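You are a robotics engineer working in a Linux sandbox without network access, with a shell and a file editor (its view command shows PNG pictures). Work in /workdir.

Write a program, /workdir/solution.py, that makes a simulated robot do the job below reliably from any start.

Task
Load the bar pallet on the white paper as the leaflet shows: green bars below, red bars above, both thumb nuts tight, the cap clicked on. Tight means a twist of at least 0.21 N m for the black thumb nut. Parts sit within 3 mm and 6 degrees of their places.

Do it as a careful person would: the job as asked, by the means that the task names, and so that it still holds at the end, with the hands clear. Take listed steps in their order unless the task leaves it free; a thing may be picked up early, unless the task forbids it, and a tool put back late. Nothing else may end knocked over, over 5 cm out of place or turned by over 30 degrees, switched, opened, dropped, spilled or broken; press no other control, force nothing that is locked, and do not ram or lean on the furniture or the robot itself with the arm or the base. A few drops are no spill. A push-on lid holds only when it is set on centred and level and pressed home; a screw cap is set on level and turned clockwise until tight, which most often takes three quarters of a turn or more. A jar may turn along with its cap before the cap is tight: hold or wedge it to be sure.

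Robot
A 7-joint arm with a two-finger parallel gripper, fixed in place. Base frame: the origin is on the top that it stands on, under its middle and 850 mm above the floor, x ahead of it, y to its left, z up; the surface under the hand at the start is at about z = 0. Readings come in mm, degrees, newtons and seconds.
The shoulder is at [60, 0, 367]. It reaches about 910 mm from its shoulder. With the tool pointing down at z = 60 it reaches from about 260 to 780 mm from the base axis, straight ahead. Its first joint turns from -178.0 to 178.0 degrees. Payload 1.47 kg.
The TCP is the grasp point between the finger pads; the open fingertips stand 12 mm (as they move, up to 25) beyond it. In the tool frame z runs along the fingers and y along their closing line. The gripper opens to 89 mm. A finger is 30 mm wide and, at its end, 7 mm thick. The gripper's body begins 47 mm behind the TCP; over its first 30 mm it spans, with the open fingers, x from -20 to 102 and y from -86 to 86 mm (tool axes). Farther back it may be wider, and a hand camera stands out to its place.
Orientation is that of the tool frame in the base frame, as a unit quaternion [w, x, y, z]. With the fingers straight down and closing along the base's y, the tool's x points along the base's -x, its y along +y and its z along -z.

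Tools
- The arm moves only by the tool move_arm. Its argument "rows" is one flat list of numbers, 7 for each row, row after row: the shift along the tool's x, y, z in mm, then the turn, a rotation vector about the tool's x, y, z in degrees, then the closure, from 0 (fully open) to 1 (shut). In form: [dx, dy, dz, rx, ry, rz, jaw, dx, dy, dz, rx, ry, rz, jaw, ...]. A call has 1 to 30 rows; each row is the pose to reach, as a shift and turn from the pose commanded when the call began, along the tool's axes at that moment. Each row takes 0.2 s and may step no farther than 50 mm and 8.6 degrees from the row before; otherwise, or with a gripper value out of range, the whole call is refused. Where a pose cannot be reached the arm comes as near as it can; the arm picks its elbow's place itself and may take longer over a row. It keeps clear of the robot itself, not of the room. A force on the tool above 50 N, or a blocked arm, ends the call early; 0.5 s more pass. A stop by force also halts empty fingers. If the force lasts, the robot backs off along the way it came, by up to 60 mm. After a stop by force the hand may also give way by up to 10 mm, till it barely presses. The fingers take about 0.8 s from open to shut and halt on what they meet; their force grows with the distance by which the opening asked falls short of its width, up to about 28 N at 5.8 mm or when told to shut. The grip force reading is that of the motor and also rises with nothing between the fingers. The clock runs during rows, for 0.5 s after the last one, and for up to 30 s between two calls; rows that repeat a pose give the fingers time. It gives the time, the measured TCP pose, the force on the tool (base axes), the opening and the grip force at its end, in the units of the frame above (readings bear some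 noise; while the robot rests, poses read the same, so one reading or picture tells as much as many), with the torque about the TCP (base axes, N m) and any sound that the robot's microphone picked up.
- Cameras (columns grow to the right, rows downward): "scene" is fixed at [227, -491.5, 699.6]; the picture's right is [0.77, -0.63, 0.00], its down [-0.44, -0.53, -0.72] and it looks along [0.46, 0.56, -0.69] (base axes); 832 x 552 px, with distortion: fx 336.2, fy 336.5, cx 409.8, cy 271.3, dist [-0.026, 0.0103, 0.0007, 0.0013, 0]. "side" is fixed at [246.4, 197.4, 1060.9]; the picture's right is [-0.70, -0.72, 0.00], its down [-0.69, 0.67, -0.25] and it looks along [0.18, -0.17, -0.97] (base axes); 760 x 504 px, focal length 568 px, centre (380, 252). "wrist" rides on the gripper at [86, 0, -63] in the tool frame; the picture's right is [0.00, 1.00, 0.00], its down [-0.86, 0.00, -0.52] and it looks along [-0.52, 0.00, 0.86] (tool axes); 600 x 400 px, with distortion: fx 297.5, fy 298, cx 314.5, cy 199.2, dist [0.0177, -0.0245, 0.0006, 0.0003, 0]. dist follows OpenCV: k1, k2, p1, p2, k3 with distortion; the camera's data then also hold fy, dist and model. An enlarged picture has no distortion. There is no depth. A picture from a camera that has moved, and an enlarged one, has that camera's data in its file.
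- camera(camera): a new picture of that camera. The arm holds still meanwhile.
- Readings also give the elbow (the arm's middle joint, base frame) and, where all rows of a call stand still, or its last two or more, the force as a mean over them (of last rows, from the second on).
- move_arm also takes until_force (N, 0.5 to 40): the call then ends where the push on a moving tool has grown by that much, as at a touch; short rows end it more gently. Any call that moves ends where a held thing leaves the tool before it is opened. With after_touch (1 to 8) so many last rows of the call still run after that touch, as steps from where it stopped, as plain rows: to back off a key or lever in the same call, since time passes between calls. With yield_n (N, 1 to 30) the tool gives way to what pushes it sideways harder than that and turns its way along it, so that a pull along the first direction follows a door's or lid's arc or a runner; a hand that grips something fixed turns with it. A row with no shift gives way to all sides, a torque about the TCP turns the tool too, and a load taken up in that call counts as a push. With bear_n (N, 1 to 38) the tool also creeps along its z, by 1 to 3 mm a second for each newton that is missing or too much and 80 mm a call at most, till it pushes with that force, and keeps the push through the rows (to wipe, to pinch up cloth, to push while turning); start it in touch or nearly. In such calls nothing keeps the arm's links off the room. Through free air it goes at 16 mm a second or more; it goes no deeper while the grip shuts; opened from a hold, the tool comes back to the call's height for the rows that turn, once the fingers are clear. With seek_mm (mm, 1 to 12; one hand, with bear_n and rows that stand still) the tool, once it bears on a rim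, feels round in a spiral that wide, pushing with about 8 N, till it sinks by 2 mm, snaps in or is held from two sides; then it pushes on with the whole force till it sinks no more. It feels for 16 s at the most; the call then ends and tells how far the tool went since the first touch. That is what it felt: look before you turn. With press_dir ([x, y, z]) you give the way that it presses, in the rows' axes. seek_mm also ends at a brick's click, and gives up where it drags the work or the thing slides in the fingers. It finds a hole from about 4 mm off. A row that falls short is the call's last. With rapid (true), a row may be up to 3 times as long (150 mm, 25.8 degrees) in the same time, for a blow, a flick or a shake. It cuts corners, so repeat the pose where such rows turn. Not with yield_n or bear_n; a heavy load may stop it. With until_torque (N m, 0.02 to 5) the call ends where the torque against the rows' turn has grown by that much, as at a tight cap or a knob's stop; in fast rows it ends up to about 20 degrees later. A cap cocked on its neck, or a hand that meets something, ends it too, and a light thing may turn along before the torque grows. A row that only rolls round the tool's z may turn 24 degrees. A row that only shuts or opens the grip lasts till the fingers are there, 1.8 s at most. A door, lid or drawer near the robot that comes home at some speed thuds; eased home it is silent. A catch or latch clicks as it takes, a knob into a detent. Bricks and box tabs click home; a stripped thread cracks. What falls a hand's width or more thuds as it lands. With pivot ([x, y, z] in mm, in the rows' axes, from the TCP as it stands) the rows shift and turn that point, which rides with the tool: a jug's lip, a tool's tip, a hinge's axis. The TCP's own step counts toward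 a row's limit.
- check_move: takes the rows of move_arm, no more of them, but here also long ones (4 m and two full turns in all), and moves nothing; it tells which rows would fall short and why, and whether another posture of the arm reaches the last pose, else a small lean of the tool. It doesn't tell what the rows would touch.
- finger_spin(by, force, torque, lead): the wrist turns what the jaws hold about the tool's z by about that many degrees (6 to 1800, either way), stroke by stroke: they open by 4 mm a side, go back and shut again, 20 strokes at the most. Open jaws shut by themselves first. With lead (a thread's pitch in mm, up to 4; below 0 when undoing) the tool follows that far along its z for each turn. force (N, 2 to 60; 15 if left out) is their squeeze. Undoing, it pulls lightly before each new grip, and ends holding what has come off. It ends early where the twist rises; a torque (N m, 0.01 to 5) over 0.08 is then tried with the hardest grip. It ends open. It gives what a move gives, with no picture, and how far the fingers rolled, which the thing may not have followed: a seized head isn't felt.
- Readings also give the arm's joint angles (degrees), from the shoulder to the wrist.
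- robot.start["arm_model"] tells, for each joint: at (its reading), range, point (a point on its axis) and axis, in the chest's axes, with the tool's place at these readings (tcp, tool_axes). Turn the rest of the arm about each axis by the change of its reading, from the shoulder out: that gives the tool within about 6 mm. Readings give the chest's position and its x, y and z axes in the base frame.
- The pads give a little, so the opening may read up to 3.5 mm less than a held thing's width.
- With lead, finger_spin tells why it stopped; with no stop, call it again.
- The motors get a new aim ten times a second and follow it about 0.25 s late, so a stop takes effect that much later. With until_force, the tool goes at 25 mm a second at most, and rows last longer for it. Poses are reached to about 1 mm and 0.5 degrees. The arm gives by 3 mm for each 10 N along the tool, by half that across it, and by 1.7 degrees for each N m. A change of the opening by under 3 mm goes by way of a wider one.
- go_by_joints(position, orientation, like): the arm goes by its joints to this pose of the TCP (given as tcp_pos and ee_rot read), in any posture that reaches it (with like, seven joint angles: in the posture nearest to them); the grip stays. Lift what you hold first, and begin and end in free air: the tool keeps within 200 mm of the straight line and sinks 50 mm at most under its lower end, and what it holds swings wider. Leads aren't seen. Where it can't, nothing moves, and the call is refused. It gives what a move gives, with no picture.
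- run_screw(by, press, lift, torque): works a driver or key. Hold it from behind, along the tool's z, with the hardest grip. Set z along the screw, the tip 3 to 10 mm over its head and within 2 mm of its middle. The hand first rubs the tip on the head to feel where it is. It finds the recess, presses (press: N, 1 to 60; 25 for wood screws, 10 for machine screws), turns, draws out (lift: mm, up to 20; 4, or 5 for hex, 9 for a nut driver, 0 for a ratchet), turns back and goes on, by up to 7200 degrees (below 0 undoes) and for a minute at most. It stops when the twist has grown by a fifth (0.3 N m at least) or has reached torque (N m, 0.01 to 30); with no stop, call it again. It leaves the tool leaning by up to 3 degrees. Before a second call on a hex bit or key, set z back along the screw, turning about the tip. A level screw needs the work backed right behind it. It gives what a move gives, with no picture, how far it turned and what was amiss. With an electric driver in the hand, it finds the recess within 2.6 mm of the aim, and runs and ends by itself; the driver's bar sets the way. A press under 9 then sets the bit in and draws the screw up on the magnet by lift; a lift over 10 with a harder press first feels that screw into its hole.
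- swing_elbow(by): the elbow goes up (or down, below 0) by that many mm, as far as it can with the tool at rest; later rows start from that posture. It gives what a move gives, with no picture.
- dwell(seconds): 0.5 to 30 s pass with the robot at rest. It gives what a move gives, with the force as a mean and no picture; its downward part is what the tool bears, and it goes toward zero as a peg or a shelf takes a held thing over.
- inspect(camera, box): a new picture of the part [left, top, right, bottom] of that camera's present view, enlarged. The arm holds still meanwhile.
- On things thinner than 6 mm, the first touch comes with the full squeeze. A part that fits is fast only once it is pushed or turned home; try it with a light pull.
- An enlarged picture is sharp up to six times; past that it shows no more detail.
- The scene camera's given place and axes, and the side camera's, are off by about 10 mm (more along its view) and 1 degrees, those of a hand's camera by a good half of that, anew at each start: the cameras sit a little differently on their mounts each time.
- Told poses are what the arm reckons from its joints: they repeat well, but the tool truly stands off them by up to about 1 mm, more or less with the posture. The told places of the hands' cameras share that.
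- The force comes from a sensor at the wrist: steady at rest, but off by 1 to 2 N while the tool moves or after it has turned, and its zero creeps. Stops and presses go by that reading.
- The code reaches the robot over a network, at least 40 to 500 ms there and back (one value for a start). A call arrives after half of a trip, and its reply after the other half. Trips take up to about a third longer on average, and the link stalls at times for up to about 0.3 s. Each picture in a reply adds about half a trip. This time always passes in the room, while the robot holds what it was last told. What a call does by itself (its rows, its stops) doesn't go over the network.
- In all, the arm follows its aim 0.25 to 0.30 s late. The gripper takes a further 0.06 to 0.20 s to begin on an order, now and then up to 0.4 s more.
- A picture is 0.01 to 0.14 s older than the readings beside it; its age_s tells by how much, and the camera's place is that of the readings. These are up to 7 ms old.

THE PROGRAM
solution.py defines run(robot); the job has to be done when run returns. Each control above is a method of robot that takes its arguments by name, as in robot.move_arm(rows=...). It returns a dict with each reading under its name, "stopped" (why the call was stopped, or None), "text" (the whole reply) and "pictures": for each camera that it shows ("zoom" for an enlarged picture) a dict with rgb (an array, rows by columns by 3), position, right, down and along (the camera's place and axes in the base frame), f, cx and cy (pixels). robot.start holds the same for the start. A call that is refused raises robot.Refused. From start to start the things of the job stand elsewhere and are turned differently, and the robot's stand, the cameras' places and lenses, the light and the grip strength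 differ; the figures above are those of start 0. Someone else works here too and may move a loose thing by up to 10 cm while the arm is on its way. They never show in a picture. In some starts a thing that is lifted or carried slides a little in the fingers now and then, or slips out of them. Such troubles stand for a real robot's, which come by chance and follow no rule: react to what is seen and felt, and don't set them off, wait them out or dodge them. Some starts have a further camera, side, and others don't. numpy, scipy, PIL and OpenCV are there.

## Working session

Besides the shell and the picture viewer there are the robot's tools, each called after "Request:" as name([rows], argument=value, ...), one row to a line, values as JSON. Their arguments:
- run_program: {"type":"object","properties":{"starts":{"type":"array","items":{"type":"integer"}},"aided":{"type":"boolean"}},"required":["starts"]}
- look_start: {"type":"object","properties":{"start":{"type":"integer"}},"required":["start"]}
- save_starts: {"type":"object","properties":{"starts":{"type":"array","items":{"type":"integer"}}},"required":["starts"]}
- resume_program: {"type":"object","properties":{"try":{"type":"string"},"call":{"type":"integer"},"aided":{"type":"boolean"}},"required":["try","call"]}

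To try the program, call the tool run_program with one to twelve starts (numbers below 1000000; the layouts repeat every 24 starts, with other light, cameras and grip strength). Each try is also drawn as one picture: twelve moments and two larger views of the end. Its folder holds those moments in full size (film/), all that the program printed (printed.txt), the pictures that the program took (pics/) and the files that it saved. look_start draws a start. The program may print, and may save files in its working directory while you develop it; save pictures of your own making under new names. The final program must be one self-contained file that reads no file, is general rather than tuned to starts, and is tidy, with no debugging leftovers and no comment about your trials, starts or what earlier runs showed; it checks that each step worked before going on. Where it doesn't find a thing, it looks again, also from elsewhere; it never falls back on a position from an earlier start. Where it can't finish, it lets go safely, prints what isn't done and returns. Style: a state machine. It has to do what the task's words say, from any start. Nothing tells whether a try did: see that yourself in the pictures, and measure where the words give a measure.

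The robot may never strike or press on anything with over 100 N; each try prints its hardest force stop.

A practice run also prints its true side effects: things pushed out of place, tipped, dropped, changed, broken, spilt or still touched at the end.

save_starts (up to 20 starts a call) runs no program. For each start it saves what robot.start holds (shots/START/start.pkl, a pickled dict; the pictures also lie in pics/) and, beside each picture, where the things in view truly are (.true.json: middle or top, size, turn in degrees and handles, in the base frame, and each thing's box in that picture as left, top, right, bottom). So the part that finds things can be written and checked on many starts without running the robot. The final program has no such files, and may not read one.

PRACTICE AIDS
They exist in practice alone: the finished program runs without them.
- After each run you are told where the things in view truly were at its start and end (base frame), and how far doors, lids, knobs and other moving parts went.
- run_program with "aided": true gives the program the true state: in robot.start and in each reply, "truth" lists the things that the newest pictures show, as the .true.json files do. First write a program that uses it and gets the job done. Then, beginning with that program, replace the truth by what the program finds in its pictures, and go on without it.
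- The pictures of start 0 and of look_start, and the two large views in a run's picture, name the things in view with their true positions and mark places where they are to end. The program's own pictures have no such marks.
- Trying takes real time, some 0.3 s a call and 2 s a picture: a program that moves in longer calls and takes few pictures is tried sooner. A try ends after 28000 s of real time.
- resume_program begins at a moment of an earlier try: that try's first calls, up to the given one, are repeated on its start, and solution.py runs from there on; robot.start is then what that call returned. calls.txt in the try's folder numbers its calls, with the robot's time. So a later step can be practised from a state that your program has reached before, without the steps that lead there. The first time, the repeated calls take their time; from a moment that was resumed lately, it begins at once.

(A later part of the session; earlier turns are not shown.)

View /workdir/tmp/m129.png

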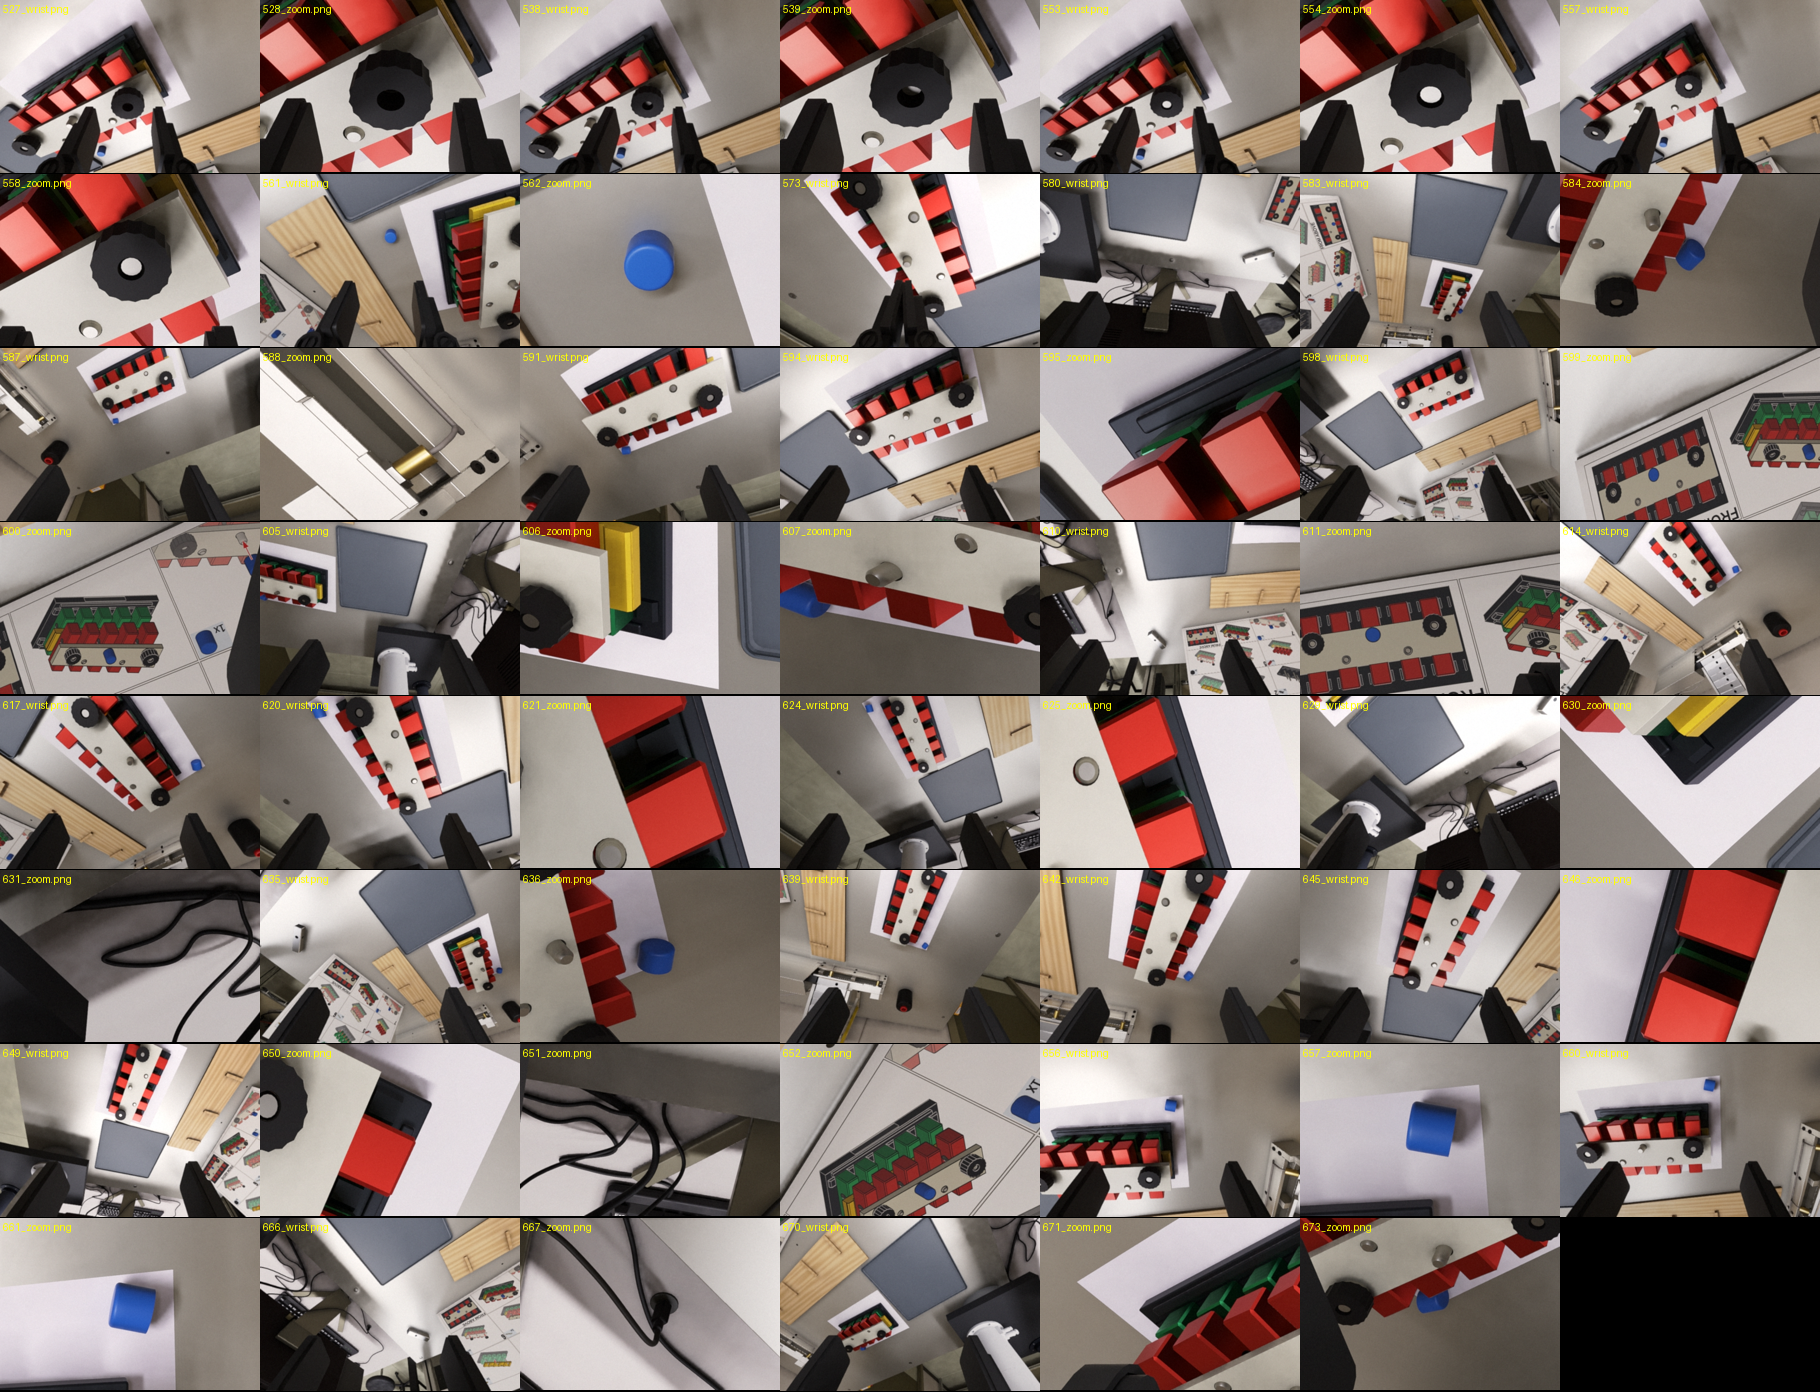

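```bash
cd /workdir; grep -n "cap" solution.py | cut -c1-190
```

```text
4:thumb nuts are turned tight and the cap is clicked on to the middle pin. Everything is found in the hand camera's
117:        "strap": (110.0, 25.0, 4.0), "nut": (15.7, 15.7, 8.0), "cap": (10.0, 10.0, 9.0),
121:BARS, PLATES, ROUND = ("green", "red"), ("divider", "strap"), ("nut", "cap")
124:           ("strap", 70.0, (2,)), ("nut", 78.0, (0, 4)), ("cap", 78.0, (2,))]
157:    if kind == "cap":
522:REST_HEIGHT = {"green": 14.5, "red": 14.5, "divider": 20.0, "strap": 20.0, "nut": 10.0, "cap": 11.0, "pallet": 0.0}
642:    if kind == "cap":
934:        self.latched = False  # whether the cap was last heard to snap on rather than to pop off
1083:        "strap": (50, 64, 58, -3.5), "nut": (32, 45, 41, 2.5), "cap": (20, 33, 28, 3.0),
1513:    PRESS = enum.auto()     # push the cap till it snaps on
1560:            print("Done: the pallet is loaded, both nuts are tight and the cap has clicked on.")
2126:        """Let go of the cap, which would slide in the grip, and push it home with the shut fingertips."""
2127:        arm, seat = self.arm, self.bench.seat("cap", self.pin)[:3, 3]
2128:        top = hand_down(seat + (HALF["cap"][2] + tip_reach(0)) * UP, yaw_of(arm.aim))
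2131:            arm.grip(GRIP["cap"][2])
2184:        if kind == "cap" and (height > 2.5 or not arm.latched) and self.tries[State.PRESS] % 3:
2188:        if height > (4 if kind == "cap" else 7) or (kind == "cap" and not arm.latched):
```

```bash
cd /workdir; sed -n 112,175p solution.py; sed -n 515,720p solution.py
```

```text
# The pallet's origin is under its middle; pins 0, 2 and 4 stand on its +y side.
PINS = [(41.0 * (k - 2), 14.0 * (-1) ** k, top) for k, top in enumerate((92.0, 78.0, 88.0, 78.0, 92.0))]
BAR_HOLE = 14.0
PALLET_TOP = 12.0
HALF = {"green": (52.5, 12.5, 12.5), "red": (52.5, 12.5, 12.5), "divider": (110.0, 25.0, 4.0),
        "strap": (110.0, 25.0, 4.0), "nut": (15.7, 15.7, 8.0), "cap": (10.0, 10.0, 9.0),
        "pallet": (113.0, 65.0, 6.0)}
TRAY_HALF = 135.0  # the tray for the bars is square
TIPPED = frame((0, 0, 61), turn((-123, 0, 0)))  # how the pallet lies when it has fallen on to its pins
BARS, PLATES, ROUND = ("green", "red"), ("divider", "strap"), ("nut", "cap")
# The leaflet's steps: part, height of its underside on the pallet, pins.
LEAFLET = [("green", 12.0, (0, 1, 2, 3, 4)), ("divider", 37.0, (2,)), ("red", 45.0, (0, 1, 2, 3, 4)),
           ("strap", 70.0, (2,)), ("nut", 78.0, (0, 4)), ("cap", 78.0, (2,))]


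class Shape:
    """A part as the camera sees it: convex solids, round rims and the creases between faces."""

    def __init__(self, solids, rims=(), creases=(), corners=None):
        self.solids = solids    # (corners, the cue that is stronger inside the outline)
        self.rims = rims        # (middle, outward normal, radius, cue)
        self.creases = creases  # (both ends, the normals of both faces)
        self.corners = solids[0][0] if corners is None else corners


def box_creases(half):
    faces = np.vstack([np.eye(3), -np.eye(3)])
    return [(half * (a + b + np.outer((1, -1), np.cross(a, b))), np.array([a, b]))
            for a, b in itertools.combinations(faces, 2) if a @ b == 0]


def make_shape(kind):
    half = np.array(HALF[kind])
    if kind in BARS:
        normals = np.array([UP, -UP, (0, 1, 0), (0, -1, 0)])
        rims = [((BAR_HOLE, 0, 0) + 12.5 * n, n, 5.4, "hole") for n in normals]
        return Shape([(block(-half, half, 1.6), kind)], rims, box_creases(half - 1.0))
    if kind in PLATES:
        rims = [((x, y, 0) + 4 * n, n, 5.5, "hole") for x, y, _ in PINS for n in (UP, -UP)]
        return Shape([(block(-half, half), "yellow" if kind == "divider" else "any")], rims, box_creases(half))
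    if kind == "nut":
        knob = drum(0, 0, [(15.7, -3), (15.7, 8)], 48)
        rims = [(8 * UP, UP, 5.1, "any"), (8 * UP, UP, 15.7, "any"),
                (-8 * UP, -UP, 5.1, "hole"), (-8 * UP, -UP, 11.0, "any"), (-3 * UP, -UP, 15.7, "any")]
        return Shape([(knob, "dark")], rims, corners=np.vstack([knob, drum(0, 0, [(11, -8)])]))
    if kind == "cap":
        return Shape([(drum(0, 0, [(10, -9), (10, 7.4), (8.4, 9)]), "blue")], [(-9 * UP, -UP, 5.2, "hole")])
    pins = [(drum(x, y, [(5, top - 22), (5, top - 2.5), (3.6, top)], 16), "any") for x, y, top in PINS]
    return Shape([(block((-113, -65, 0), (113, 65, PALLET_TOP), 1.5), "dark")] + pins)


def skin(low, high, spacing):
    """Points on the faces of a box."""
    ticks = [np.linspace(a, b, int(np.ceil((b - a) / spacing)) + 1) for a, b in zip(low, high)]
    grid = np.stack(np.meshgrid(*ticks), -1).reshape(-1, 3)
    return grid[(np.isclose(grid, low) | np.isclose(grid, high)).any(1)]


def make_skin(kind):
    half = np.array(HALF[kind])
    if kind in ROUND:
        return drum(0, 0, [(r * half[0], z * half[2]) for r in (0.5, 1) for z in (-1, 0, 1)], 16)
    if kind == "pallet":
        pins = [drum(x, y, [(5, z) for z in np.arange(top, PALLET_TOP, -5)], 8) for x, y, top in PINS]
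    fit_together([part], views, slack, reach, axes, cover)
    return part

# ---------------------------------------------------------------- finding parts

CELL = 2.0
PROPPED = 1.2  # the tilt from which the pallet is taken to rest on something
REST_HEIGHT = {"green": 14.5, "red": 14.5, "divider": 20.0, "strap": 20.0, "nut": 10.0, "cap": 11.0, "pallet": 0.0}


class Overhead:
    """A picture redrawn from above on one level, as far as the arm reaches."""

    def __init__(self, view, level):
        self.view, self.level = view, level
        border = np.mgrid[0:view.width:9j, 0:view.height:9j].reshape(2, -1).T
        spots = np.clip(view.on_level(border, level)[:, :2], (-200, -900), (960, 900))
        self.low = spots.min(0)
        x, y = (np.arange(a, b + CELL, CELL) for a, b in zip(self.low, spots.max(0)))
        grid = np.stack([*np.meshgrid(x, y), np.full((len(y), len(x)), level)], -1)
        self.pixels = view.project(grid)
        self.known = (view.inside(self.pixels) & (view.lookup(view.blocked, self.pixels) == 0)
                      & ((grid - view.eye) @ view.pose[:3, 2] > 30))
        blur = 0.4 * CELL * view.scale(view.on_level([view.centre], level)[0])
        rgb = cv2.GaussianBlur(view.rgb, (0, 0), blur) if blur > 0.6 else view.rgb
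        self.rgb = cv2.remap(rgb, self.pixels.astype(np.float32), None, cv2.INTER_LINEAR)

    def place(self, column, row):
        return np.array([*(self.low + CELL * np.array([column, row])), self.level])

    def stencil(self, kind, pose, spot, border):
        """Weights that average inside a part's outline, and in a border round it."""
        corners = carry(pose, SHAPE[kind].corners)
        slant = (spot - self.view.eye)[:2] / (self.view.eye[2] - self.level)
        shadow = (corners[:, :2] + (corners[:, 2:] - corners[:, 2].mean()) * slant) / CELL
        half = int(np.abs(shadow).max() + border / CELL + 3)
        inner = np.zeros((2 * half + 1,) * 2, np.uint8)
        cv2.fillConvexPoly(inner, cv2.convexHull((16 * (shadow + half)).astype(np.int32)), 1, shift=4)
        away = cv2.distanceTransform(1 - inner, cv2.DIST_L2, 3) * CELL
        ring = (away > 2) & (away <= 2 + border)
        return (inner / inner.sum()).astype(np.float32), (ring / ring.sum()).astype(np.float32)

    def matches(self, kind, look, least, yaws, border=6, lie=np.eye(4)):
        """Poses where `look` (0 to 1) fills a part's outline and stops there, best first."""
        look = np.where(self.known, look, 0).astype(np.float32)
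        unknown = (~self.known).astype(np.float32)
        area = 4 * HALF[kind][0] * HALF[kind][1] / CELL ** 2
        pad, found = int(HALF[kind][0] / CELL) + 8, []
        _, _, stats, middles = cv2.connectedComponentsWithStats((look > 0.5).astype(np.uint8))
        for (left, top, width, height, size), middle in zip(stats[1:], middles[1:]):
            if size < 0.3 * area:
                continue
            window = np.s_[max(top - pad, 0):top + height + pad, max(left - pad, 0):left + width + pad]
            scores = []
            for yaw in yaws:
                inner, ring = self.stencil(kind, flat(0, 0, 0, yaw) @ lie, self.place(*middle), border)
                scores.append(cv2.filter2D(look[window] + 0.4 * unknown[window], -1, inner - ring))
            best, which = np.max(scores, 0), np.argmax(scores, 0)
            peak = (best >= cv2.dilate(best, np.ones((9, 9)))) & (best > least)
            for row, column in np.argwhere(peak):
                x, y, _ = self.place(column + window[1].start, row + window[0].start)
                found.append((best[row, column], flat(x, y, REST_HEIGHT[kind], yaws[which[row, column]]) @ lie))
        poses = []
        for _, pose in sorted(found, key=lambda match: -match[0]):
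            if not any(overlap(kind, pose, other) for other in poses):
                poses.append(pose)
        return poses


@functools.lru_cache(maxsize=3)
def overhead(view, level):
    return Overhead(view, level)


def overlap(kind, a, b):
    """Whether two poses of a kind of part claim the same room."""
    return bool((np.abs(carry(inverse(a), b[:3, 3])[:2]) < 1.6 * np.array(HALF[kind][:2])).all())


def ramp(value, low, high):
    return np.clip((value - low) / (high - low), 0, 1)


def darkness(chart, width):
    """How much darker each place is than what lies round it, for things up to a width."""
    light = np.log(chart.rgb.max(2) + 8)
    cells = int(width / CELL) | 1
    brush = cv2.getStructuringElement(cv2.MORPH_ELLIPSE if cells < 40 else cv2.MORPH_RECT, (cells, cells))
    return cv2.morphologyEx(np.where(chart.known, light, 0), cv2.MORPH_CLOSE, brush) - light


def guess_plates(view, kind):
    """Poses where five dark spots stand like the pallet's pins."""
    chart = overhead(view, REST_HEIGHT[kind] + 4)
    holes = cv2.morphologyEx(np.where(chart.known, darkness(chart, 18), 0), cv2.MORPH_OPEN, np.ones((2, 2)))
    holes = cv2.GaussianBlur(holes, (0, 0), 1.3)
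    around = cv2.medianBlur(np.clip(chart.rgb[::2, ::2], 0, 255).astype(np.uint8), 7).astype(np.float32)
    yellow = cue(around, "yellow")
    suits = yellow > 0.3 if kind == "divider" else (yellow < 0.25) & (np.ptp(around, axis=2) < 0.35 * around.max(2))
    spots = np.argwhere((holes >= cv2.dilate(holes, np.ones((7, 7)))) & (holes > 0.1))
    spots = spots[suits[spots[:, 0] // 2, spots[:, 1] // 2]]
    spots = spots[np.argsort(-holes[tuple(spots.T)])[:400]] @ (1j, 1)
    pattern = np.array([x + 1j * y for x, y, _ in PINS]) / CELL
    way = (spots[None] - spots[:, None]) / (pattern[4] - pattern[0])
    first, last = np.nonzero(np.abs(np.abs(way) - 1) < 0.05)
    places = spots[first, None] + way[first, last, None] * (pattern - pattern[0])
    # A plate that leans shows its two inner holes off their places, both by the same step.
    step = np.array([spots[np.abs(spots - place).argmin()] for place in places[:, 1]]) - places[:, 1]
    misses = [np.abs(place[:, None] - spots).min(1, initial=99) for place in (places[:, 2], places[:, 3] + step)]
    misses = CELL * np.max(misses + [np.abs(step) / 3], 0)
    poses = []
    for k in np.argsort(misses)[:8]:
        middle = places[k, 0] - way[first[k], last[k]] * pattern[0]
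        pose = flat(*chart.place(middle.real, middle.imag)[:2], REST_HEIGHT[kind],
                    np.angle(way[first[k], last[k]], deg=True))
        if misses[k] < 4.5 and not any(overlap(kind, pose, other) for other in poses):
            poses.append(pose)
    return poses


def guess(view, kind):
    """Likely poses of a kind of part in a picture."""
    if kind in PLATES:
        return guess_plates(view, kind)
    chart = overhead(view, REST_HEIGHT[kind] if kind in BARS else 9.0)
    if kind in BARS:
        return chart.matches(kind, ramp(cue(chart.rgb, kind), 0.08, 0.2), 0.5, np.arange(0, 180, 6))
    if kind == "cap":
        return chart.matches(kind, ramp(cue(chart.rgb, "blue"), 0.12, 0.28), 0.45, [0])
    if kind == "nut":
        grey = ramp(np.ptp(chart.rgb, axis=2), 45, 25)
        look = (grey * ramp(darkness(chart, 56), 0.2, 0.55)).astype(np.float32)
        filled = cv2.morphologyEx(look, cv2.MORPH_CLOSE, cv2.getStructuringElement(cv2.MORPH_ELLIPSE, (13, 13)))
        poses = chart.matches(kind, look, 0.45, [0], 5)[:5]
        return poses + [pose for pose in chart.matches(kind, (2 * filled + look) / 3, 0.3, [0], 5)
                        if not any(overlap(kind, pose, other) for other in poses)]
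    loaded = np.max([cue(chart.rgb, name) for name in ("red", "green", "yellow")], 0)
    look = np.maximum(ramp(darkness(chart, 170), 0.5, 0.9), 0.45 * ramp(loaded, 0.2, 0.3))
    return chart.matches(kind, look, 0.45, np.arange(0, 180, 5), 12)[:3]


def colours_at(view, pose, points):
    """Colours of the visible ones among points of a part."""
    world = carry(pose, points)
    return view.lookup(view.rgb, view.project(world)[view.sees(world)])


def hole_contrast(view, pose, middle, radius):
    """How far the colour inside a hole's rim differs from that round it."""
    inside, around = (colours_at(view, pose, drum(*middle[:2], [(r * radius, middle[2]) for r in radii], 10))
                      for radii in ((0.3, 0.65), (1.45, 1.75)))
    if min(len(inside), len(around)) < 8:
        return 0.0
    around = np.median(around, 0)
    return float(np.median(np.linalg.norm(inside - around, axis=1)) / (np.linalg.norm(around) + 20))


def half_turn(pose):
    return pose @ flat(0, 0, 0, 180)


def upside_down(part):
    return part.pose @ frame((0, 0, 5 if part.kind == "nut" else 0), turn((180, 0, 0)))


def right_way_round(part, views, slack, cover=()):
    """Of a part whose outline looks the same from both ends, the way round that its holes or pins show."""
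    if part.kind in PLATES:
        return part
    other = upside_down(part) if part.kind in ROUND else half_turn(part.pose)
    both = [fit(part.kind, pose, views, slack, 2.5, cover=cover) for pose in (part.pose, other)]
    if part.kind not in BARS:
        return max(both, key=lambda p: p.score)
    return max(both, key=lambda p: sum(hole_contrast(view, p.pose, (BAR_HOLE, 0, 12.5), 5.4) for view in views))


def fit_level(kind, pose, views, cover=()):
    slack = (8, 8, 2.5, 0.2, 0.2, 5) if kind == "pallet" else (6, 6, 2.5, 0.7, 0.7, 0.1 if kind in ROUND else 5)
    return right_way_round(fit(kind, pose, views, slack, 7, cover=cover), views, slack, cover)


def fit_askew(part, views, cover=()):
    """The part, or a better fit in which it leans on something or lies on top of it."""
    kind, sight = part.kind, unit(views[0].eye - part.middle)
    level = flat(*part.middle, yaw_of(part.pose) if kind not in ROUND else 0)
    if kind in ROUND:
        tilts = [(2, tilt * heading(yaw)) for tilt in (14, 40, 90, 135) for yaw in range(0, 360, 45)]
        tilts += [(lift, (tilt, 0, 0)) for lift in (0, 25, 50, 75) for tilt in (0, 180)]
    else:
        tilts = [(lift + abs(pitch), (roll, pitch, 0)) for lift in (-7, 0, 12, 26, 44)
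                 for roll, pitch in ((0, 0), (0, 13), (0, -13), (20, 0), (-20, 0))]
    slack = (6, 6, 8, 12, 12, 12) if kind in ROUND else (6, 6, 8, 8, 8, 5)
    starts = [part.pose] + [shifted(level @ frame(rotation=turn(tilt)), sight * lift / sight[2])
                            for lift, tilt in tilts]
    best = max((fit(kind, pose, views, slack, 9 if kind in PLATES else 5, cover=cover) for pose in starts),
               key=lambda p: p.score)
    best = right_way_round(fit(kind, best.pose, views, slack, 4, cover=cover), views, slack, cover)
    return best if best.score > part.score + 0.15 * abs(best.score) else part


def fit_propped(pallet):
    """The pallet, or a better fit in which a corner or a side of it rests on something."""
    starts = [pallet.pose]
    if pallet.share < 0.85:
        starts += [pose @ frame((0, 0, 1.2 * tilt), turn(tilt * heading(yaw))) for tilt in (5, 10)
                   for pose in (pallet.pose, half_turn(pallet.pose)) for yaw in range(0, 360, 45)]
```

```bash
cd /workdir; sed -n 1,150p src/60_plan.py; sed -n 60,300p src/70_job.py | grep -n "def "; grep -n "def look_closely" -A32 src/70_job.py; ls ex; cat runs/038_start129/pics/657_zoom.json | head -c 1200
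```

```text
# ---------------------------------------------------------------- the work area and grasps

CRUISE = 165.0
# Per kind: width, opening to pick, opening to let go, and the height in the part at which the fingers aim.
GRIP = {"green": (25, 38, 32, 0.5), "red": (25, 38, 32, 0.5), "divider": (50, 64, 58, -3.5),
        "strap": (50, 64, 58, -3.5), "nut": (32, 45, 41, 2.5), "cap": (20, 33, 28, 3.0),
        "pallet": (16, 60, 62, 6.0)}
EDGE_DEPTH = 40.0  # how far the fingers reach over the pallet's edge
LANDING = 35.0  # the pallet's tilt when its lower edge touches down
REGRIP_COST = 7.0  # of putting a part down to grip it anew
WOUND = -80.0  # the last joint's angle from which a nut's strokes have room
PIN_RADII = (224, 197, 218, 197, 224)  # the least distance from the base's axis at which each pin can be loaded
BULK = np.array([(104, 0, -66), (-68, 0, -110), (0, 62, -70), (0, -62, -70), (44, 0, -260), (-44, 0, -260)])


class Bench:
    """What is known of the work area."""

    def __init__(self, chain):
        self.chain = chain
        self.loose, self.pallet = [], None
        self.seated = []  # (kind, pin)
        self.area = chain.shoulder[None, :2].astype(np.float32)
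        self.stations = []
        self.grounds, self.tray = [], None
        self.berth = None  # where the pallet is to be put, if it isn't to be loaded where it is
        self.home = None  # the place on the paper for a pallet that had tipped over

    def widen(self, part):
        """Count the room above a part to the area in which the hand may work."""
        self.area = cv2.convexHull(np.vstack([self.area, part.corners[:, :2]]).astype(np.float32))[:, 0]

    def beyond(self, point):
        """How far a point lies outside the area."""
        return -cv2.pointPolygonTest(self.area, (float(point[0]), float(point[1])), True)

    def open_air(self, point):
        """The nearest place in which the hand, with all that it holds, can be turned freely."""
        a, b = self.stations[0], self.stations[-1]
        way = (b - a) * (1, 1, 0)
        spine = a + way * np.clip((point - a) @ way / max(way @ way, 1.0), 0, 1)
        aside = (point - spine) * (1, 1, 0)
        point = point - aside + unit(aside) * min(np.linalg.norm(aside), 100)
        return self.chain.within(point, 290, 640)

    def seat(self, kind, pin):
        return self.pallet.pose @ seat_on_pallet(kind, pin)

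    def stack(self):
        return [Part(kind, self.seat(kind, pin)) for kind, pin in self.seated]

    def cover(self):
        return [part.corners for part in self.stack()]

    def in_stack(self, part):
        """Whether a sighting is only that of something already seated."""
        if part.kind == "pallet":
            return False
        return any(kind == part.kind and gap(self.seat(kind, pin), part.pose) < (20 if kind in ROUND else 45)
                   and (kind in ROUND or abs(self.seat(kind, pin)[:3, 0] @ part.pose[:3, 0]) > 0.98)
                   for kind, pin in self.seated)

    def way_out(self, part):
        """The shift, away from the base, that brings a part out from under the robot's plate."""
        away = heading(self.chain.bearing(part.middle))
        for distance in range(0, 160, 10):
            points = (part.points + distance * away)[:, :2]
            if not ((points > PLATE[0, :2] - 10) & (points < PLATE[1, :2] + 10)).all(1).any():
                break
        return distance * away

    def next_step(self):
        """The kind of part that the leaflet asks for next and the pins still free for it."""
        for kind, _, pins in LEAFLET:
            free = [pin for pin in pins if (kind, pin) not in self.seated]
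            if free and kind == "nut":
                # If tightening this one turns the pallet a little, the other pin swings away from the base.
                return kind, [min(free, key=lambda pin: self.chain.bearing(self.seat(kind, pin)[:3, 3]))]
            if free:
                return kind, free
        return None, []

    def obstacles(self, but=None):
        parts = [part for part in [self.pallet] + self.loose + self.stack() if part and part is not but]
        return np.vstack(STAND + [part.points for part in parts])

    def risk(self, tools, opening, points):
        """A cost for passing through tool poses; infinite where the hand doesn't fit or reach."""
        out = max(self.beyond(point) for tool in tools for point in carry(tool, BULK))
        room = min(hand_clearance(pose, opening, points) for pose in along(tools)) if out < 100 else 0
        cost = max(out - 45, 0) / 12 + max(5 - room, 0) / 2
        for tool in tools:
            joints = self.chain.posture(tool) if room > 1.2 else None
            if joints is None:
                return np.inf
            strain = (joints[3] - 172, abs(joints[4]) - 12, 6 - joints[5], abs(joints[6]) - 158)
            cost += np.maximum(strain, 0) @ (1 / 8, 1 / 25, 1 / 10, 1 / 10)
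        return cost

    def beside(self, tool):
        """A pose next to one over the pallet, from which the camera sees the pins past a held plate."""
        sides = [shifted(tool, side * self.pallet.pose[:3, 1] + 10 * UP) for side in (70, -70)]
        return min(sides, key=lambda side: (self.chain.posture(side) is None, gap(side, self.open_air(side[:3, 3]))))

    def blocked(self, kind, pin):
        """Whether a loose part of the kind lies on or over a seat."""
        to_seat = inverse(self.seat(kind, pin))
        return any((np.abs(carry(to_seat, part.points))[:, :2] < HALF[kind][:2]).all(1).any()
                   for part in self.loose if part.kind == kind)

    def placing(self, kind, held, pins, points, enough=0.3):
        """The cheapest (cost, pin, tool pose) that sets a held part on the pallet."""
        if kind in PLATES:
            points = points[points[:, 2] > self.seat(kind, pins[0])[2, 3] - 2]
        options = []
        for pin in (pin for pin in pins if not self.blocked(kind, pin)):
            for spin in range(0, 360, 30) if kind in ROUND else (0,):
                tool = self.seat(kind, pin) @ flat(0, 0, 0, spin) @ inverse(held)
                wrung = abs(wrap(self.chain.bearing(tool[:3, 3]) - yaw_of(tool)) - (WOUND if kind == "nut" else 0))
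                options.append((max(wrung - 150, 0) / 10 + wrung / (120 if kind in ROUND else 900), pin, tool))
        best = (np.inf, None, None)
        for cost, pin, tool in sorted(options, key=lambda option: option[0]):
            if cost + enough >= best[0]:
                break
            cost += self.risk([tool, hover_over(tool, kind, held)], GRIP[kind][2], points)
            if cost < best[0]:
                best = (cost, pin, tool)
        return best

    def plan(self, part, hand, barred, beat=np.inf):
        """The cheapest (cost, grasp) for a part. One that can't go straight on to a pin costs more."""
        kind, pins = part.kind, self.next_step()[1]
        points, everything = self.obstacles(part), self.obstacles()
        best = (beat, None)
        for cost, grasp in grasps(part):
            if cost + 0.2 >= best[0]:
                break
            tool = part.pose @ grasp
            hover = backed_off(tool)
            cost += 0 if alike(hover, hand, 25, 12) else 0.4
            direct = square(kind, grasp) and self.berth is None
            cost += 0 if direct else REGRIP_COST
            if (cost >= best[0] or any(alike(tool, other, 12, 7) for other in barred)
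                    or hand_lowest(tool, GRIP[kind][0])[1] < part.corners[:, 2].min() + 9):
                continue
            cost += self.risk([tool, hover], GRIP[kind][1], points)
            if cost < best[0] and direct:
                cost += min(self.placing(kind, inverse(grasp), pins, everything)[0], REGRIP_COST)
            if cost < best[0]:
                best = (cost, grasp)
5:    def report(self):
15:    def go(self, goal):
29:    def rise(self):
34:    def holding(self):
37:    def lost(self):
46:    def look_from(self, station, side, height=SURVEY_HEIGHT):
50:    def sightings(self, view, known, cover):
70:    def look_round(self, station, looks, views, seen):
75:    def move_over_bars(self):
85:    def calibrate(self, views, seen):
92:    def find_pallet(self, views, seen):
102:    def find_dropped(self, views):
118:    def take_stock(self, views, seen):
139:    def look_closely(self, view):
166:    def see_held(self, view):
186:    def see_pallet(self, views, others):
191:        def fitted(pose, reach, shape=None):
212:    def see_on_pin(self, view, expected):
223:    def on_survey(self):
198:    def look_closely(self, view):
199-        """Bring up to date the loose parts that a close picture shows; returns the target if it is there."""
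200-        bench, target, cover = self.bench, self.target, self.bench.cover()
201-        kind, views = target.kind, [view]
202-        found = [part for part in distinct(detect(view, {kind, *BARS}, cover)) if part.share > 0.3
203-                 and gap(part.middle, view.eye) < 260 and bench.beyond(part.middle) < 130 and not bench.in_stack(part)]
204-        near = [part for part in found if part.kind == kind and gap(part.middle, target.middle) < 25]
205-        if kind in ROUND:
206-            views = [self.arm.zoom(view, (near + [target])[0].middle, 70)]
207-        options = [fit(kind, pose, views, (5, 5, 2.5, 0.7, 0.7, 0.1 if kind in ROUND else 3), 4, cover=cover)
208-                   for pose in [part.pose for part in near] + [target.pose]]
209-        part = max(options, key=lambda p: p.share + (0.1 if p is options[0] else 0))
210-        if kind in ROUND:
211-            part = right_way_round(part, views, (5, 5, 3, 0.7, 0.7, 0.7))
212-        if (near or part.share > 0.3) and (part.share < (0.8 if kind in ROUND else SURE) or tilt_of(part.pose) > 4):
213-            self.arm.shift(30 * UP + 45 * unit(bench.open_air(part.middle) - part.middle + (0.1, 0, 0)) * (1, 1, 0))
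214-            views.append(self.arm.look())
215-            if kind in ROUND:
216-                views[-1] = self.arm.zoom(views[-1], part.middle, 80)
217-            part = fit_askew(fit(kind, part.pose, views, (5, 5, 3, 0.7, 0.7, 2), 4, cover=cover), views, cover)
218-        found = [other for other in found if other.share > (0.8 if other.kind in ROUND else SURE) and other not in near]
219-        there = part.share > (0.68 if kind in ROUND else 0.45)
220-        found += [part] * bool(there)
221-        bench.loose = found + [old for old in bench.loose if old is not target and not any(
222-            new.kind == old.kind and overlap(old.kind, old.pose, new.pose) for new in found)]
223-        return part if there else None
224-
225-    def see_held(self, view):
226-        """Measure how the part sits in the fingers, also if it has slid or turned in them."""
227-        tool, kind = self.arm.pose, self.target.kind
228-        expected, axes = tool @ self.held, tool[:3, :3]
229-        views = [self.arm.zoom(view, expected[:3, 3], 60) if kind in ROUND else view]
230-        part = max((fit(kind, expected, views, (4, 0.8, 3, 0.3, 0.3, 0.4), reach, axes, shape=HELD_SHAPE[kind])
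b1.py
b2.py
b3.py
b4.py
b5.py
b6.py
b7.py
b8.py
b9.py
c1.py
c2.py
c3.py
d1.py
d2.py
d3.py
data.py
debug.py
e1.py
e2.py
e3.py
e4.py
e5.py
f69.py
f69b.py
f78.py
f78b.py
f78c.py
f78d.py
f79.py
geo.py
h1.py
h2.py
h3.py
h4.py
h5.py
ins.sh
k1.py
lib0.py
m1.py
m2.py
map.py
mkres.py
nuttest.py
p1.py
p2.py
pp.py
pp2.py
q1.py
r1.py
s1.py
seg.sh
smoke.py
stop1.py
sub.py
sum.sh
t1.py
t2.py
t3.py
t4.py
t5.py
t6.py
tig.sh
v1.py
v10.py
v11.py
v12.py
v13.py
v14.py
v15.py
v2.py
v3.py
v4.py
v5.py
v6.py
v9.py
{"position": [580.2, -86.3, 239.7], "right": [0.9889, -0.1488, -0.0025], "down": [-0.1361, -0.911, 0.3894], "along": [-0.0603, -0.3847, -0.9211], "f": 1242.9, "cx": 356.1, "cy": 434.0, "age_s": 0.024}
```

```bash
cd /workdir; cat tmp/m122.py; grep -n "^def grasps" -A42 solution.py; grep -n "^def put_down" -A16 solution.py; grep -n "^def square" -A8 solution.py; grep -n "^def hand_lowest" -A10 solution.py; grep -n "class View" -A40 solution.py; sed -n 150,165p src/60_plan.py
```

```text
import json,glob,numpy as np,cv2
from PIL import Image
src=open('/workdir/solution.py').read(); exec(src)
fs=sorted(glob.glob('runs/035_start122/pics/*_wrist.png'))
out=[]
for f in (fs[-1],fs[-2]):
    p=json.load(open(f.replace('.png','.json'))); p['rgb']=np.array(Image.open(f).convert('RGB'))
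    v=View(p)
    pal=fit('pallet',flat(220,350,-0.5,86),[v],(12,12,12,1,1,2),14,shape=loaded_shape([(k,q) for k,_,ps in LEAFLET for q in ps]))
    x,y=np.meshgrid(np.arange(-120,120,.4),np.arange(-70,70,.4))
    px=v.project(carry(pal.pose,np.stack([x,y,np.full_like(x,70)],-1)))
    out.append(cv2.remap(p['rgb'],px.astype(np.float32),None,cv2.INTER_LINEAR))
    strap=Part('strap',pal.pose@seat_on_pallet('strap',2)).corners
    print(f,[round(float(yaw_of(inverse(pal.pose@seat_on_pallet('red',k))@fit('red',pal.pose@seat_on_pallet('red',k),[v],(2,2,2,.3,.3,6),8,cover=[strap]).pose)),1) for k in range(5)])
Image.fromarray(np.hstack(out)).save('tmp/m122.png')
1469:def grasps(part):
1470-    """(cost, tool pose in the part's frame), cheapest first, with the fingertips above what the part lies on."""
1471-    width, opening = GRIP[part.kind][:2]
1472-    poses, costs = ways_to_grip(part.kind)
1473-    level = np.degrees(np.arctan2(part.pose[2, 1], part.pose[2, 0])) if part.kind in ROUND else 0
1474-    tools = part.pose @ flat(0, 0, 0, level) @ poses
1475-    slope, roll, down = np.abs(tools[:, 2, 0]), np.abs(tools[:, 2, 1]), np.clip(-tools[:, 2, 2], 1e-3, 1)
1476-    room = tools[:, 2] @ (0, 0, tip_reach(width), 1) - (opening / 2 + 7) * roll - part.corners[:, 2].min()
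1477-    lean = np.degrees(np.arccos(down))
1478-    if part.kind in ROUND:
1479-        # A leaning finger takes the part with its lower corner.
1480-        aside = np.clip(15 - (room - 1.5 - 4 * down) / np.maximum(slope, 1e-3), 0, 10)
1481-        depth = np.minimum(4, (room - 1.5 - (15 - aside) * slope) / down)
1482-        tools[:, :3, 3] += (aside * np.sign(tools[:, 2, 0]))[:, None] * tools[:, :3, 0]
1483-        tools[:, :3, 3] += depth[:, None] * tools[:, :3, 2]
1484-        costs, fits = costs + (lean / 42) ** 2 + aside / 12 + (4 - depth) / 4, (lean < 56) & (depth > 0.3)
1485-    else:
1486-        short = np.maximum(15 * slope - room + (-1.5 if part.kind in PLATES else 1), 0)
1487-        tools[:, 2, 3] += short
1488-        costs, fits = costs + lean / 16 + short, (lean < 48) & (short < (2.5 if part.kind in PLATES else 5))
1489-    costs = costs + 8 * roll
1490-    return [(costs[k], inverse(part.pose) @ tools[k]) for k in np.argsort(costs) if fits[k]]
1491-# ---------------------------------------------------------------- the job
1492-
1493-SURVEY_HEIGHT = 380.0
1494-SURE = 0.55  # the share of a part's outline that has to lie on edges
1495-SNUG_TORQUE = 0.2
1496-NUT_TORQUES = (0.37, 0.36, 0.34, 0.32)
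1497-THREAD_PITCH = 1.5
1498-SPIRALS = ((0.7, 2.0), (1.5, 3.2))
1499-
1500-
1501-class State(enum.Enum):
1502-    SURVEY = enum.auto()    # look over the whole work area
1503-    CHOOSE = enum.auto()    # choose the leaflet's next part and a grasp
1504-    RAISE = enum.auto()     # lift a pallet that has tipped over
1505-    LAY = enum.auto()       # and lay it down on the paper
1506-    SHIFT = enum.auto()     # move a pallet that stands too near the robot
1507-    APPROACH = enum.auto()  # look closely at the part
1508-    PICK = enum.auto()      # grip it and lift it
1509-    SET_DOWN = enum.auto()  # put it down for a better grip
1510-    ALIGN = enum.auto()     # bring its hole over the pin
1511-    INSERT = enum.auto()    # lower it on to the pin
1391:def put_down(kind, held):
1392-    """The tool pose that rests a held part on the origin, as nearly upright as the hand can lean."""
1393-    axis, opening = held[:3, 2], GRIP[kind][1]
1394-    for lean in np.arange(min(180 - tilt_of(held), 50), -4, -4):
1395-        tool = hand_down((0, 0, 0), 0) @ frame(rotation=turn(lean * unit(np.cross(axis, -UP))))
1396-        part = Part(kind, tool @ held)
1397-        tips, body = hand_lowest(tool, opening)
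1398-        lowest = min(part.corners[:, 2].min(), tips)
1399-        if body > lowest + 9:
1400-            break
1401-    return inverse(flat(*part.middle[:2], lowest, 0 if kind in ROUND else yaw_of(part.pose))) @ tool
1402-
1403-
1404-def hinged(pose, tilt, level=0.0):
1405-    """The pallet turned about the long edge on its +y side, at a level above its underside."""
1406-    return pose @ frame((0, 65, level), turn((-tilt, 0, 0))) @ frame((0, -65, -level))
1407-
1436:def square(kind, grasp):
1437-    """Whether a part held like this can be put on a pin without a new grip.
1438-
1439-    A bar that is held far from its hole jams on the pin.
1440-    """
1441-    lean, pads = 180 - tilt_of(grasp), carry(grasp, (0, 0, 19))
1442-    if kind in BARS and abs(pads[0] - BAR_HOLE) > 28:
1443-        return False
1444-    return abs(grasp[2, 1]) < 0.07 and lean < (3.5 if kind in ROUND else 32)
270:def hand_lowest(tool, opening):
271-    """Heights of the lowest point of the fingertips and of the rest of the hand."""
272-    heights = [carry(tool, block(*box))[:, 2].min() for box in hand_boxes(opening)]
273-    return min(heights[0], heights[4]), min(heights[1:4] + heights[5:])
274-
275-
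276-# The robot's own plate and foot.
277-PLATE = np.array([(-135, -132, 74), (141, 212, 101)])
278-STAND = [skin(*PLATE, 10), drum(60, 0, [(64, z) for z in range(105, 300, 10)], 36)]
279-
280-# ---------------------------------------------------------------- pictures and model fitting
282:class View:
283-    """One picture with its camera; `mount` corrects the told place of the hand camera."""
284-
285-    def __init__(self, picture, mount=None, tool=None, opening=None):
286-        self.rgb = cv2.GaussianBlur(np.asarray(picture["rgb"], np.float32), (0, 0), 0.6)
287-        self.height, self.width = self.rgb.shape[:2]
288-        axes = np.array([picture["right"], picture["down"], picture["along"]], float).T
289-        self.told = frame(picture["position"], Rotation.from_matrix(axes).as_matrix())
290-        self.focal = np.array([picture["f"], picture.get("fy", picture["f"])], float)
291-        self.centre = np.array([picture["cx"], picture["cy"]], float) - 0.5
292-        self.dist = np.array(picture.get("dist", np.zeros(5)), float)
293-        self.mount = np.eye(4) if mount is None else mount
294-        self.tool, self.opening = tool, opening
295-        self.blocked = np.zeros((self.height, self.width), np.uint8)
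296-        if tool is not None:
297-            for box in finger_boxes(opening):
298-                self.paint(self.blocked, carry(tool, block(*box)), 1, self.focal[0] / 100)
299-            for points in STAND:
300-                self.paint(self.blocked, points, 1, 1)
301-
302-    @property
303-    def pose(self):
304-        return self.told @ self.mount
305-
306-    @property
307-    def eye(self):
308-        return self.pose[:3, 3]
309-
310-    def project(self, points, pose=None):
311-        local = carry(inverse(self.pose if pose is None else pose), points)
312-        depth = np.maximum(local[..., 2], 1.0)
313-        x, y = local[..., 0] / depth, local[..., 1] / depth
314-        k1, k2, p1, p2 = self.dist[:4]
315-        r2 = np.minimum(x * x + y * y, 2.6)
316-        gain = 1 + k1 * r2 + k2 * r2 * r2
317-        bent = np.stack([x * gain + 2 * p1 * x * y + p2 * (r2 + 2 * x * x),
318-                         y * gain + 2 * p2 * x * y + p1 * (r2 + 2 * y * y)], -1)
319-        return bent * self.focal + self.centre
320-
321-    def rays(self, pixels):
322-        flat_xy = ((np.asarray(pixels, float).reshape(-1, 1, 2) - self.centre) / self.focal)
                best = (cost, grasp)
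        return best

    def tipped(self):
        return tilt_of(self.pallet.pose) > 30

    def propped(self):
        return PROPPED < tilt_of(self.pallet.pose) <= 30

    def leeway(self, middles, yaw):
        """By how much a pallet with its middle at these places is clear of the stand and within the hand's reach."""
        pose, middles = flat(0, 0, 0, yaw), middles[..., None, :2]
        radii = np.linalg.norm(middles + carry(pose, PINS)[:, :2] - self.chain.shoulder[:2], axis=-1)
        bulk = [(x, y, 0) for x in np.linspace(-96, 96, 13) for y in (-53, 53)]
        bulk += [(x, y, 0) for x in (-140, -120, 120, 140) for y in range(-8, 37, 11)]  # the hand at the end pins
        if self.tipped():
```

```bash
cd /workdir; grep -n "def on_set_down" -A45 solution.py; grep -n "def resting_places" -A40 solution.py; grep -n "def zoom" -A14 solution.py; grep -n "def look(" -A14 solution.py; cat runs/038_start129/pics/656_wrist.json; ls shots | head -30
```

```text
1978:    def on_set_down(self):
1979-        arm, bench, kind = self.arm, self.bench, self.target.kind
1980-        if not self.holding():
1981-            return self.lost()
1982-        visit = self.tries[State.SET_DOWN]
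1983-        view = self.look_from(bench.stations[visit // 2 % len(bench.stations) - 1], 90 * (-1) ** visit, 300)
1984-        if not self.holding():
1985-            return self.lost()
1986-        part = self.see_held(view)
1987-        places = bench.resting_places(kind, self.held, bench.grounds + [Ground(view, [part.corners])])
1988-        places = [tool for tool in places if not any(alike(tool, other, 70, 30) for other in self.barred)]
1989-        tool = next((tool for tool in places[:4] if self.go(backed_off(tool)) or not self.holding()), None)
1990-        if tool is None or not self.holding():
1991-            return State.SET_DOWN
1992-        if not (arm.can_move(tool) and arm.move(shifted(tool, 40 * UP), step=25)):
1993-            self.barred.append(tool)
1994-            self.rise()
1995-            return State.SET_DOWN
1996-        if arm.move(shifted(tool, 8 * UP), step=5, until_force=5):
1997-            arm.move(shifted(tool, -6 * UP), step=2, until_force=4)
1998-        if not self.holding():
1999-            return self.lost()
2000-        if arm.pose[2, 3] - tool[2, 3] > 14:
2001-            self.barred.append(tool)
2002-            self.rise()
2003-            return State.SET_DOWN
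2004-        pose = arm.pose @ self.held
2005-        if kind not in ROUND or tilt_of(pose) < 35:
2006-            pose = flat(*pose[:2, 3], arm.pose[2, 3] - tool[2, 3] + HALF[kind][2], yaw_of(pose) * (kind not in ROUND))
2007-        bench.loose.append(Part(kind, pose))
2008-        self.held = None
2009-        arm.grip(GRIP[kind][1])
2010-        self.rise()
2011-        return State.CHOOSE
2012-
2013-    def on_align(self):
2014-        arm, bench, kind = self.arm, self.bench, self.target.kind
2015-        if not self.holding():
2016-            return self.lost()
2017-        if not square(kind, inverse(self.held)) or self.tries[State.ALIGN] % 8 == 0:
2018-            return State.SET_DOWN
2019-        cost, self.pin, goal = bench.placing(kind, self.held, bench.next_step()[1], bench.obstacles())
2020-        if cost == np.inf:
2021-            return State.SET_DOWN
2022-        hover = hover_over(goal, kind, self.held)
2023-        if kind in PLATES:
1366:    def resting_places(self, kind, held, grounds):
1367-        """Tool poses that put a held part down on free ground in easy reach, best first."""
1368-        points, rest = self.obstacles(), put_down(kind, held)
1369-        if self.berth is not None:
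1370-            points = np.vstack([points, carry(self.berth, skin((-135, -100, 0), (135, 100, 0), 10))])
1371-        length, width, _ = HALF[kind]
1372-        spine = np.outer(np.linspace(-1, 1, 9), (length - width, 0, 0))
1373-        options = []
1374-        for radius, bearing in itertools.product(range(270, 660, 20), range(-120, 121, 3)):
1375-            spot = self.chain.shoulder + radius * heading(bearing)
1376-            out = max(self.beyond(spot), 0)
1377-            for spin in range(0, 360, 45) if out < 70 else ():
1378-                pose = flat(spot[0], spot[1], 0, bearing + spin)
1379-                room = np.max([ground.at(carry(pose, spine))[0] for ground in grounds], 0).min() - width
1380-                if room > 6 + out / 2:
1381-                    options.append((max(35 - room, 0) / 6 + abs(radius - 430) / 80 + out / 25, pose))
1382-        places = []
1383-        for cost, pose in sorted(options, key=lambda option: option[0])[:600]:
1384-            nearest = (np.abs(carry(inverse(pose), points))[:, :2] - (length, width)).max(1).min()
1385-            if nearest > 16 and len(places) < 40:
1386-                cost += self.risk([pose @ rest, backed_off(pose @ rest)], GRIP[kind][1], points)
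1387-                places += [(cost, pose @ rest)] * bool(cost < np.inf)
1388-        return [tool for _, tool in sorted(places, key=lambda place: place[0])]
1389-
1390-
1391-def put_down(kind, held):
1392-    """The tool pose that rests a held part on the origin, as nearly upright as the hand can lean."""
1393-    axis, opening = held[:3, 2], GRIP[kind][1]
1394-    for lean in np.arange(min(180 - tilt_of(held), 50), -4, -4):
1395-        tool = hand_down((0, 0, 0), 0) @ frame(rotation=turn(lean * unit(np.cross(axis, -UP))))
1396-        part = Part(kind, tool @ held)
1397-        tips, body = hand_lowest(tool, opening)
1398-        lowest = min(part.corners[:, 2].min(), tips)
1399-        if body > lowest + 9:
1400-            break
1401-    return inverse(flat(*part.middle[:2], lowest, 0 if kind in ROUND else yaw_of(part.pose))) @ tool
1402-
1403-
1404-def hinged(pose, tilt, level=0.0):
1405-    """The pallet turned about the long edge on its +y side, at a level above its underside."""
1406-    return pose @ frame((0, 65, level), turn((-tilt, 0, 0))) @ frame((0, -65, -level))
1068:    def zoom(self, view, point, size):
1069-        """Enlarge so many millimetres round a point of the view just taken."""
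1070-        half = np.clip(size * view.scale(point) / 2, 34, view.height / 2) * np.array([view.width / view.height, 1])
1071-        middle = np.clip(view.project(point), half, (view.width, view.height) - half)
1072-        return self.look(np.r_[middle - half, middle + half].round())
1073-
1074-    def fixed_views(self):
1075-        names = [name for name in self.robot.start["pictures"] if name != "wrist"]
1076-        return [View(self.robot.camera(camera=name)["pictures"][name]) for name in names]
1077-
1078-# ---------------------------------------------------------------- the work area and grasps
1079-
1080-CRUISE = 165.0
1081-# Per kind: width, opening to pick, opening to let go, and the height in the part at which the fingers aim.
1082-GRIP = {"green": (25, 38, 32, 0.5), "red": (25, 38, 32, 0.5), "divider": (50, 64, 58, -3.5),
1057:    def look(self, box=None):
1058-        """A picture of the hand camera, or an enlarged part of it."""
1059-        if box is None:
1060-            self.call("dwell", seconds=0.5)
1061-            if not alike(self.aim, self.pose, 2.2, 1.5):
1062-                self.aim = self.pose
1063-            picture = self.robot.camera(camera="wrist")["pictures"]["wrist"]
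1064-        else:
1065-            picture = self.robot.inspect(camera="wrist", box=[int(v) for v in box])["pictures"]["zoom"]
1066-        return View(picture, self.mount, self.pose, self.opening)
1067-
1068-    def zoom(self, view, point, size):
1069-        """Enlarge so many millimetres round a point of the view just taken."""
1070-        half = np.clip(size * view.scale(point) / 2, 34, view.height / 2) * np.array([view.width / view.height, 1])
1071-        middle = np.clip(view.project(point), half, (view.width, view.height) - half)
{"position": [580.2, -86.3, 239.8], "right": [0.9889, -0.1488, -0.0025], "down": [-0.1361, -0.911, 0.3893], "along": [-0.0603, -0.3847, -0.9211], "f": 297.5, "cx": 314.5, "cy": 199.2, "fy": 298.0, "dist": [0.0177, -0.0245, 0.0006, 0.0003, 0], "model": "radial", "age_s": 0.033}0
1
10
11
12
13
14
15
16
17
18
19
2
20
21
22
23
3
4
5
6
7
8
9
```

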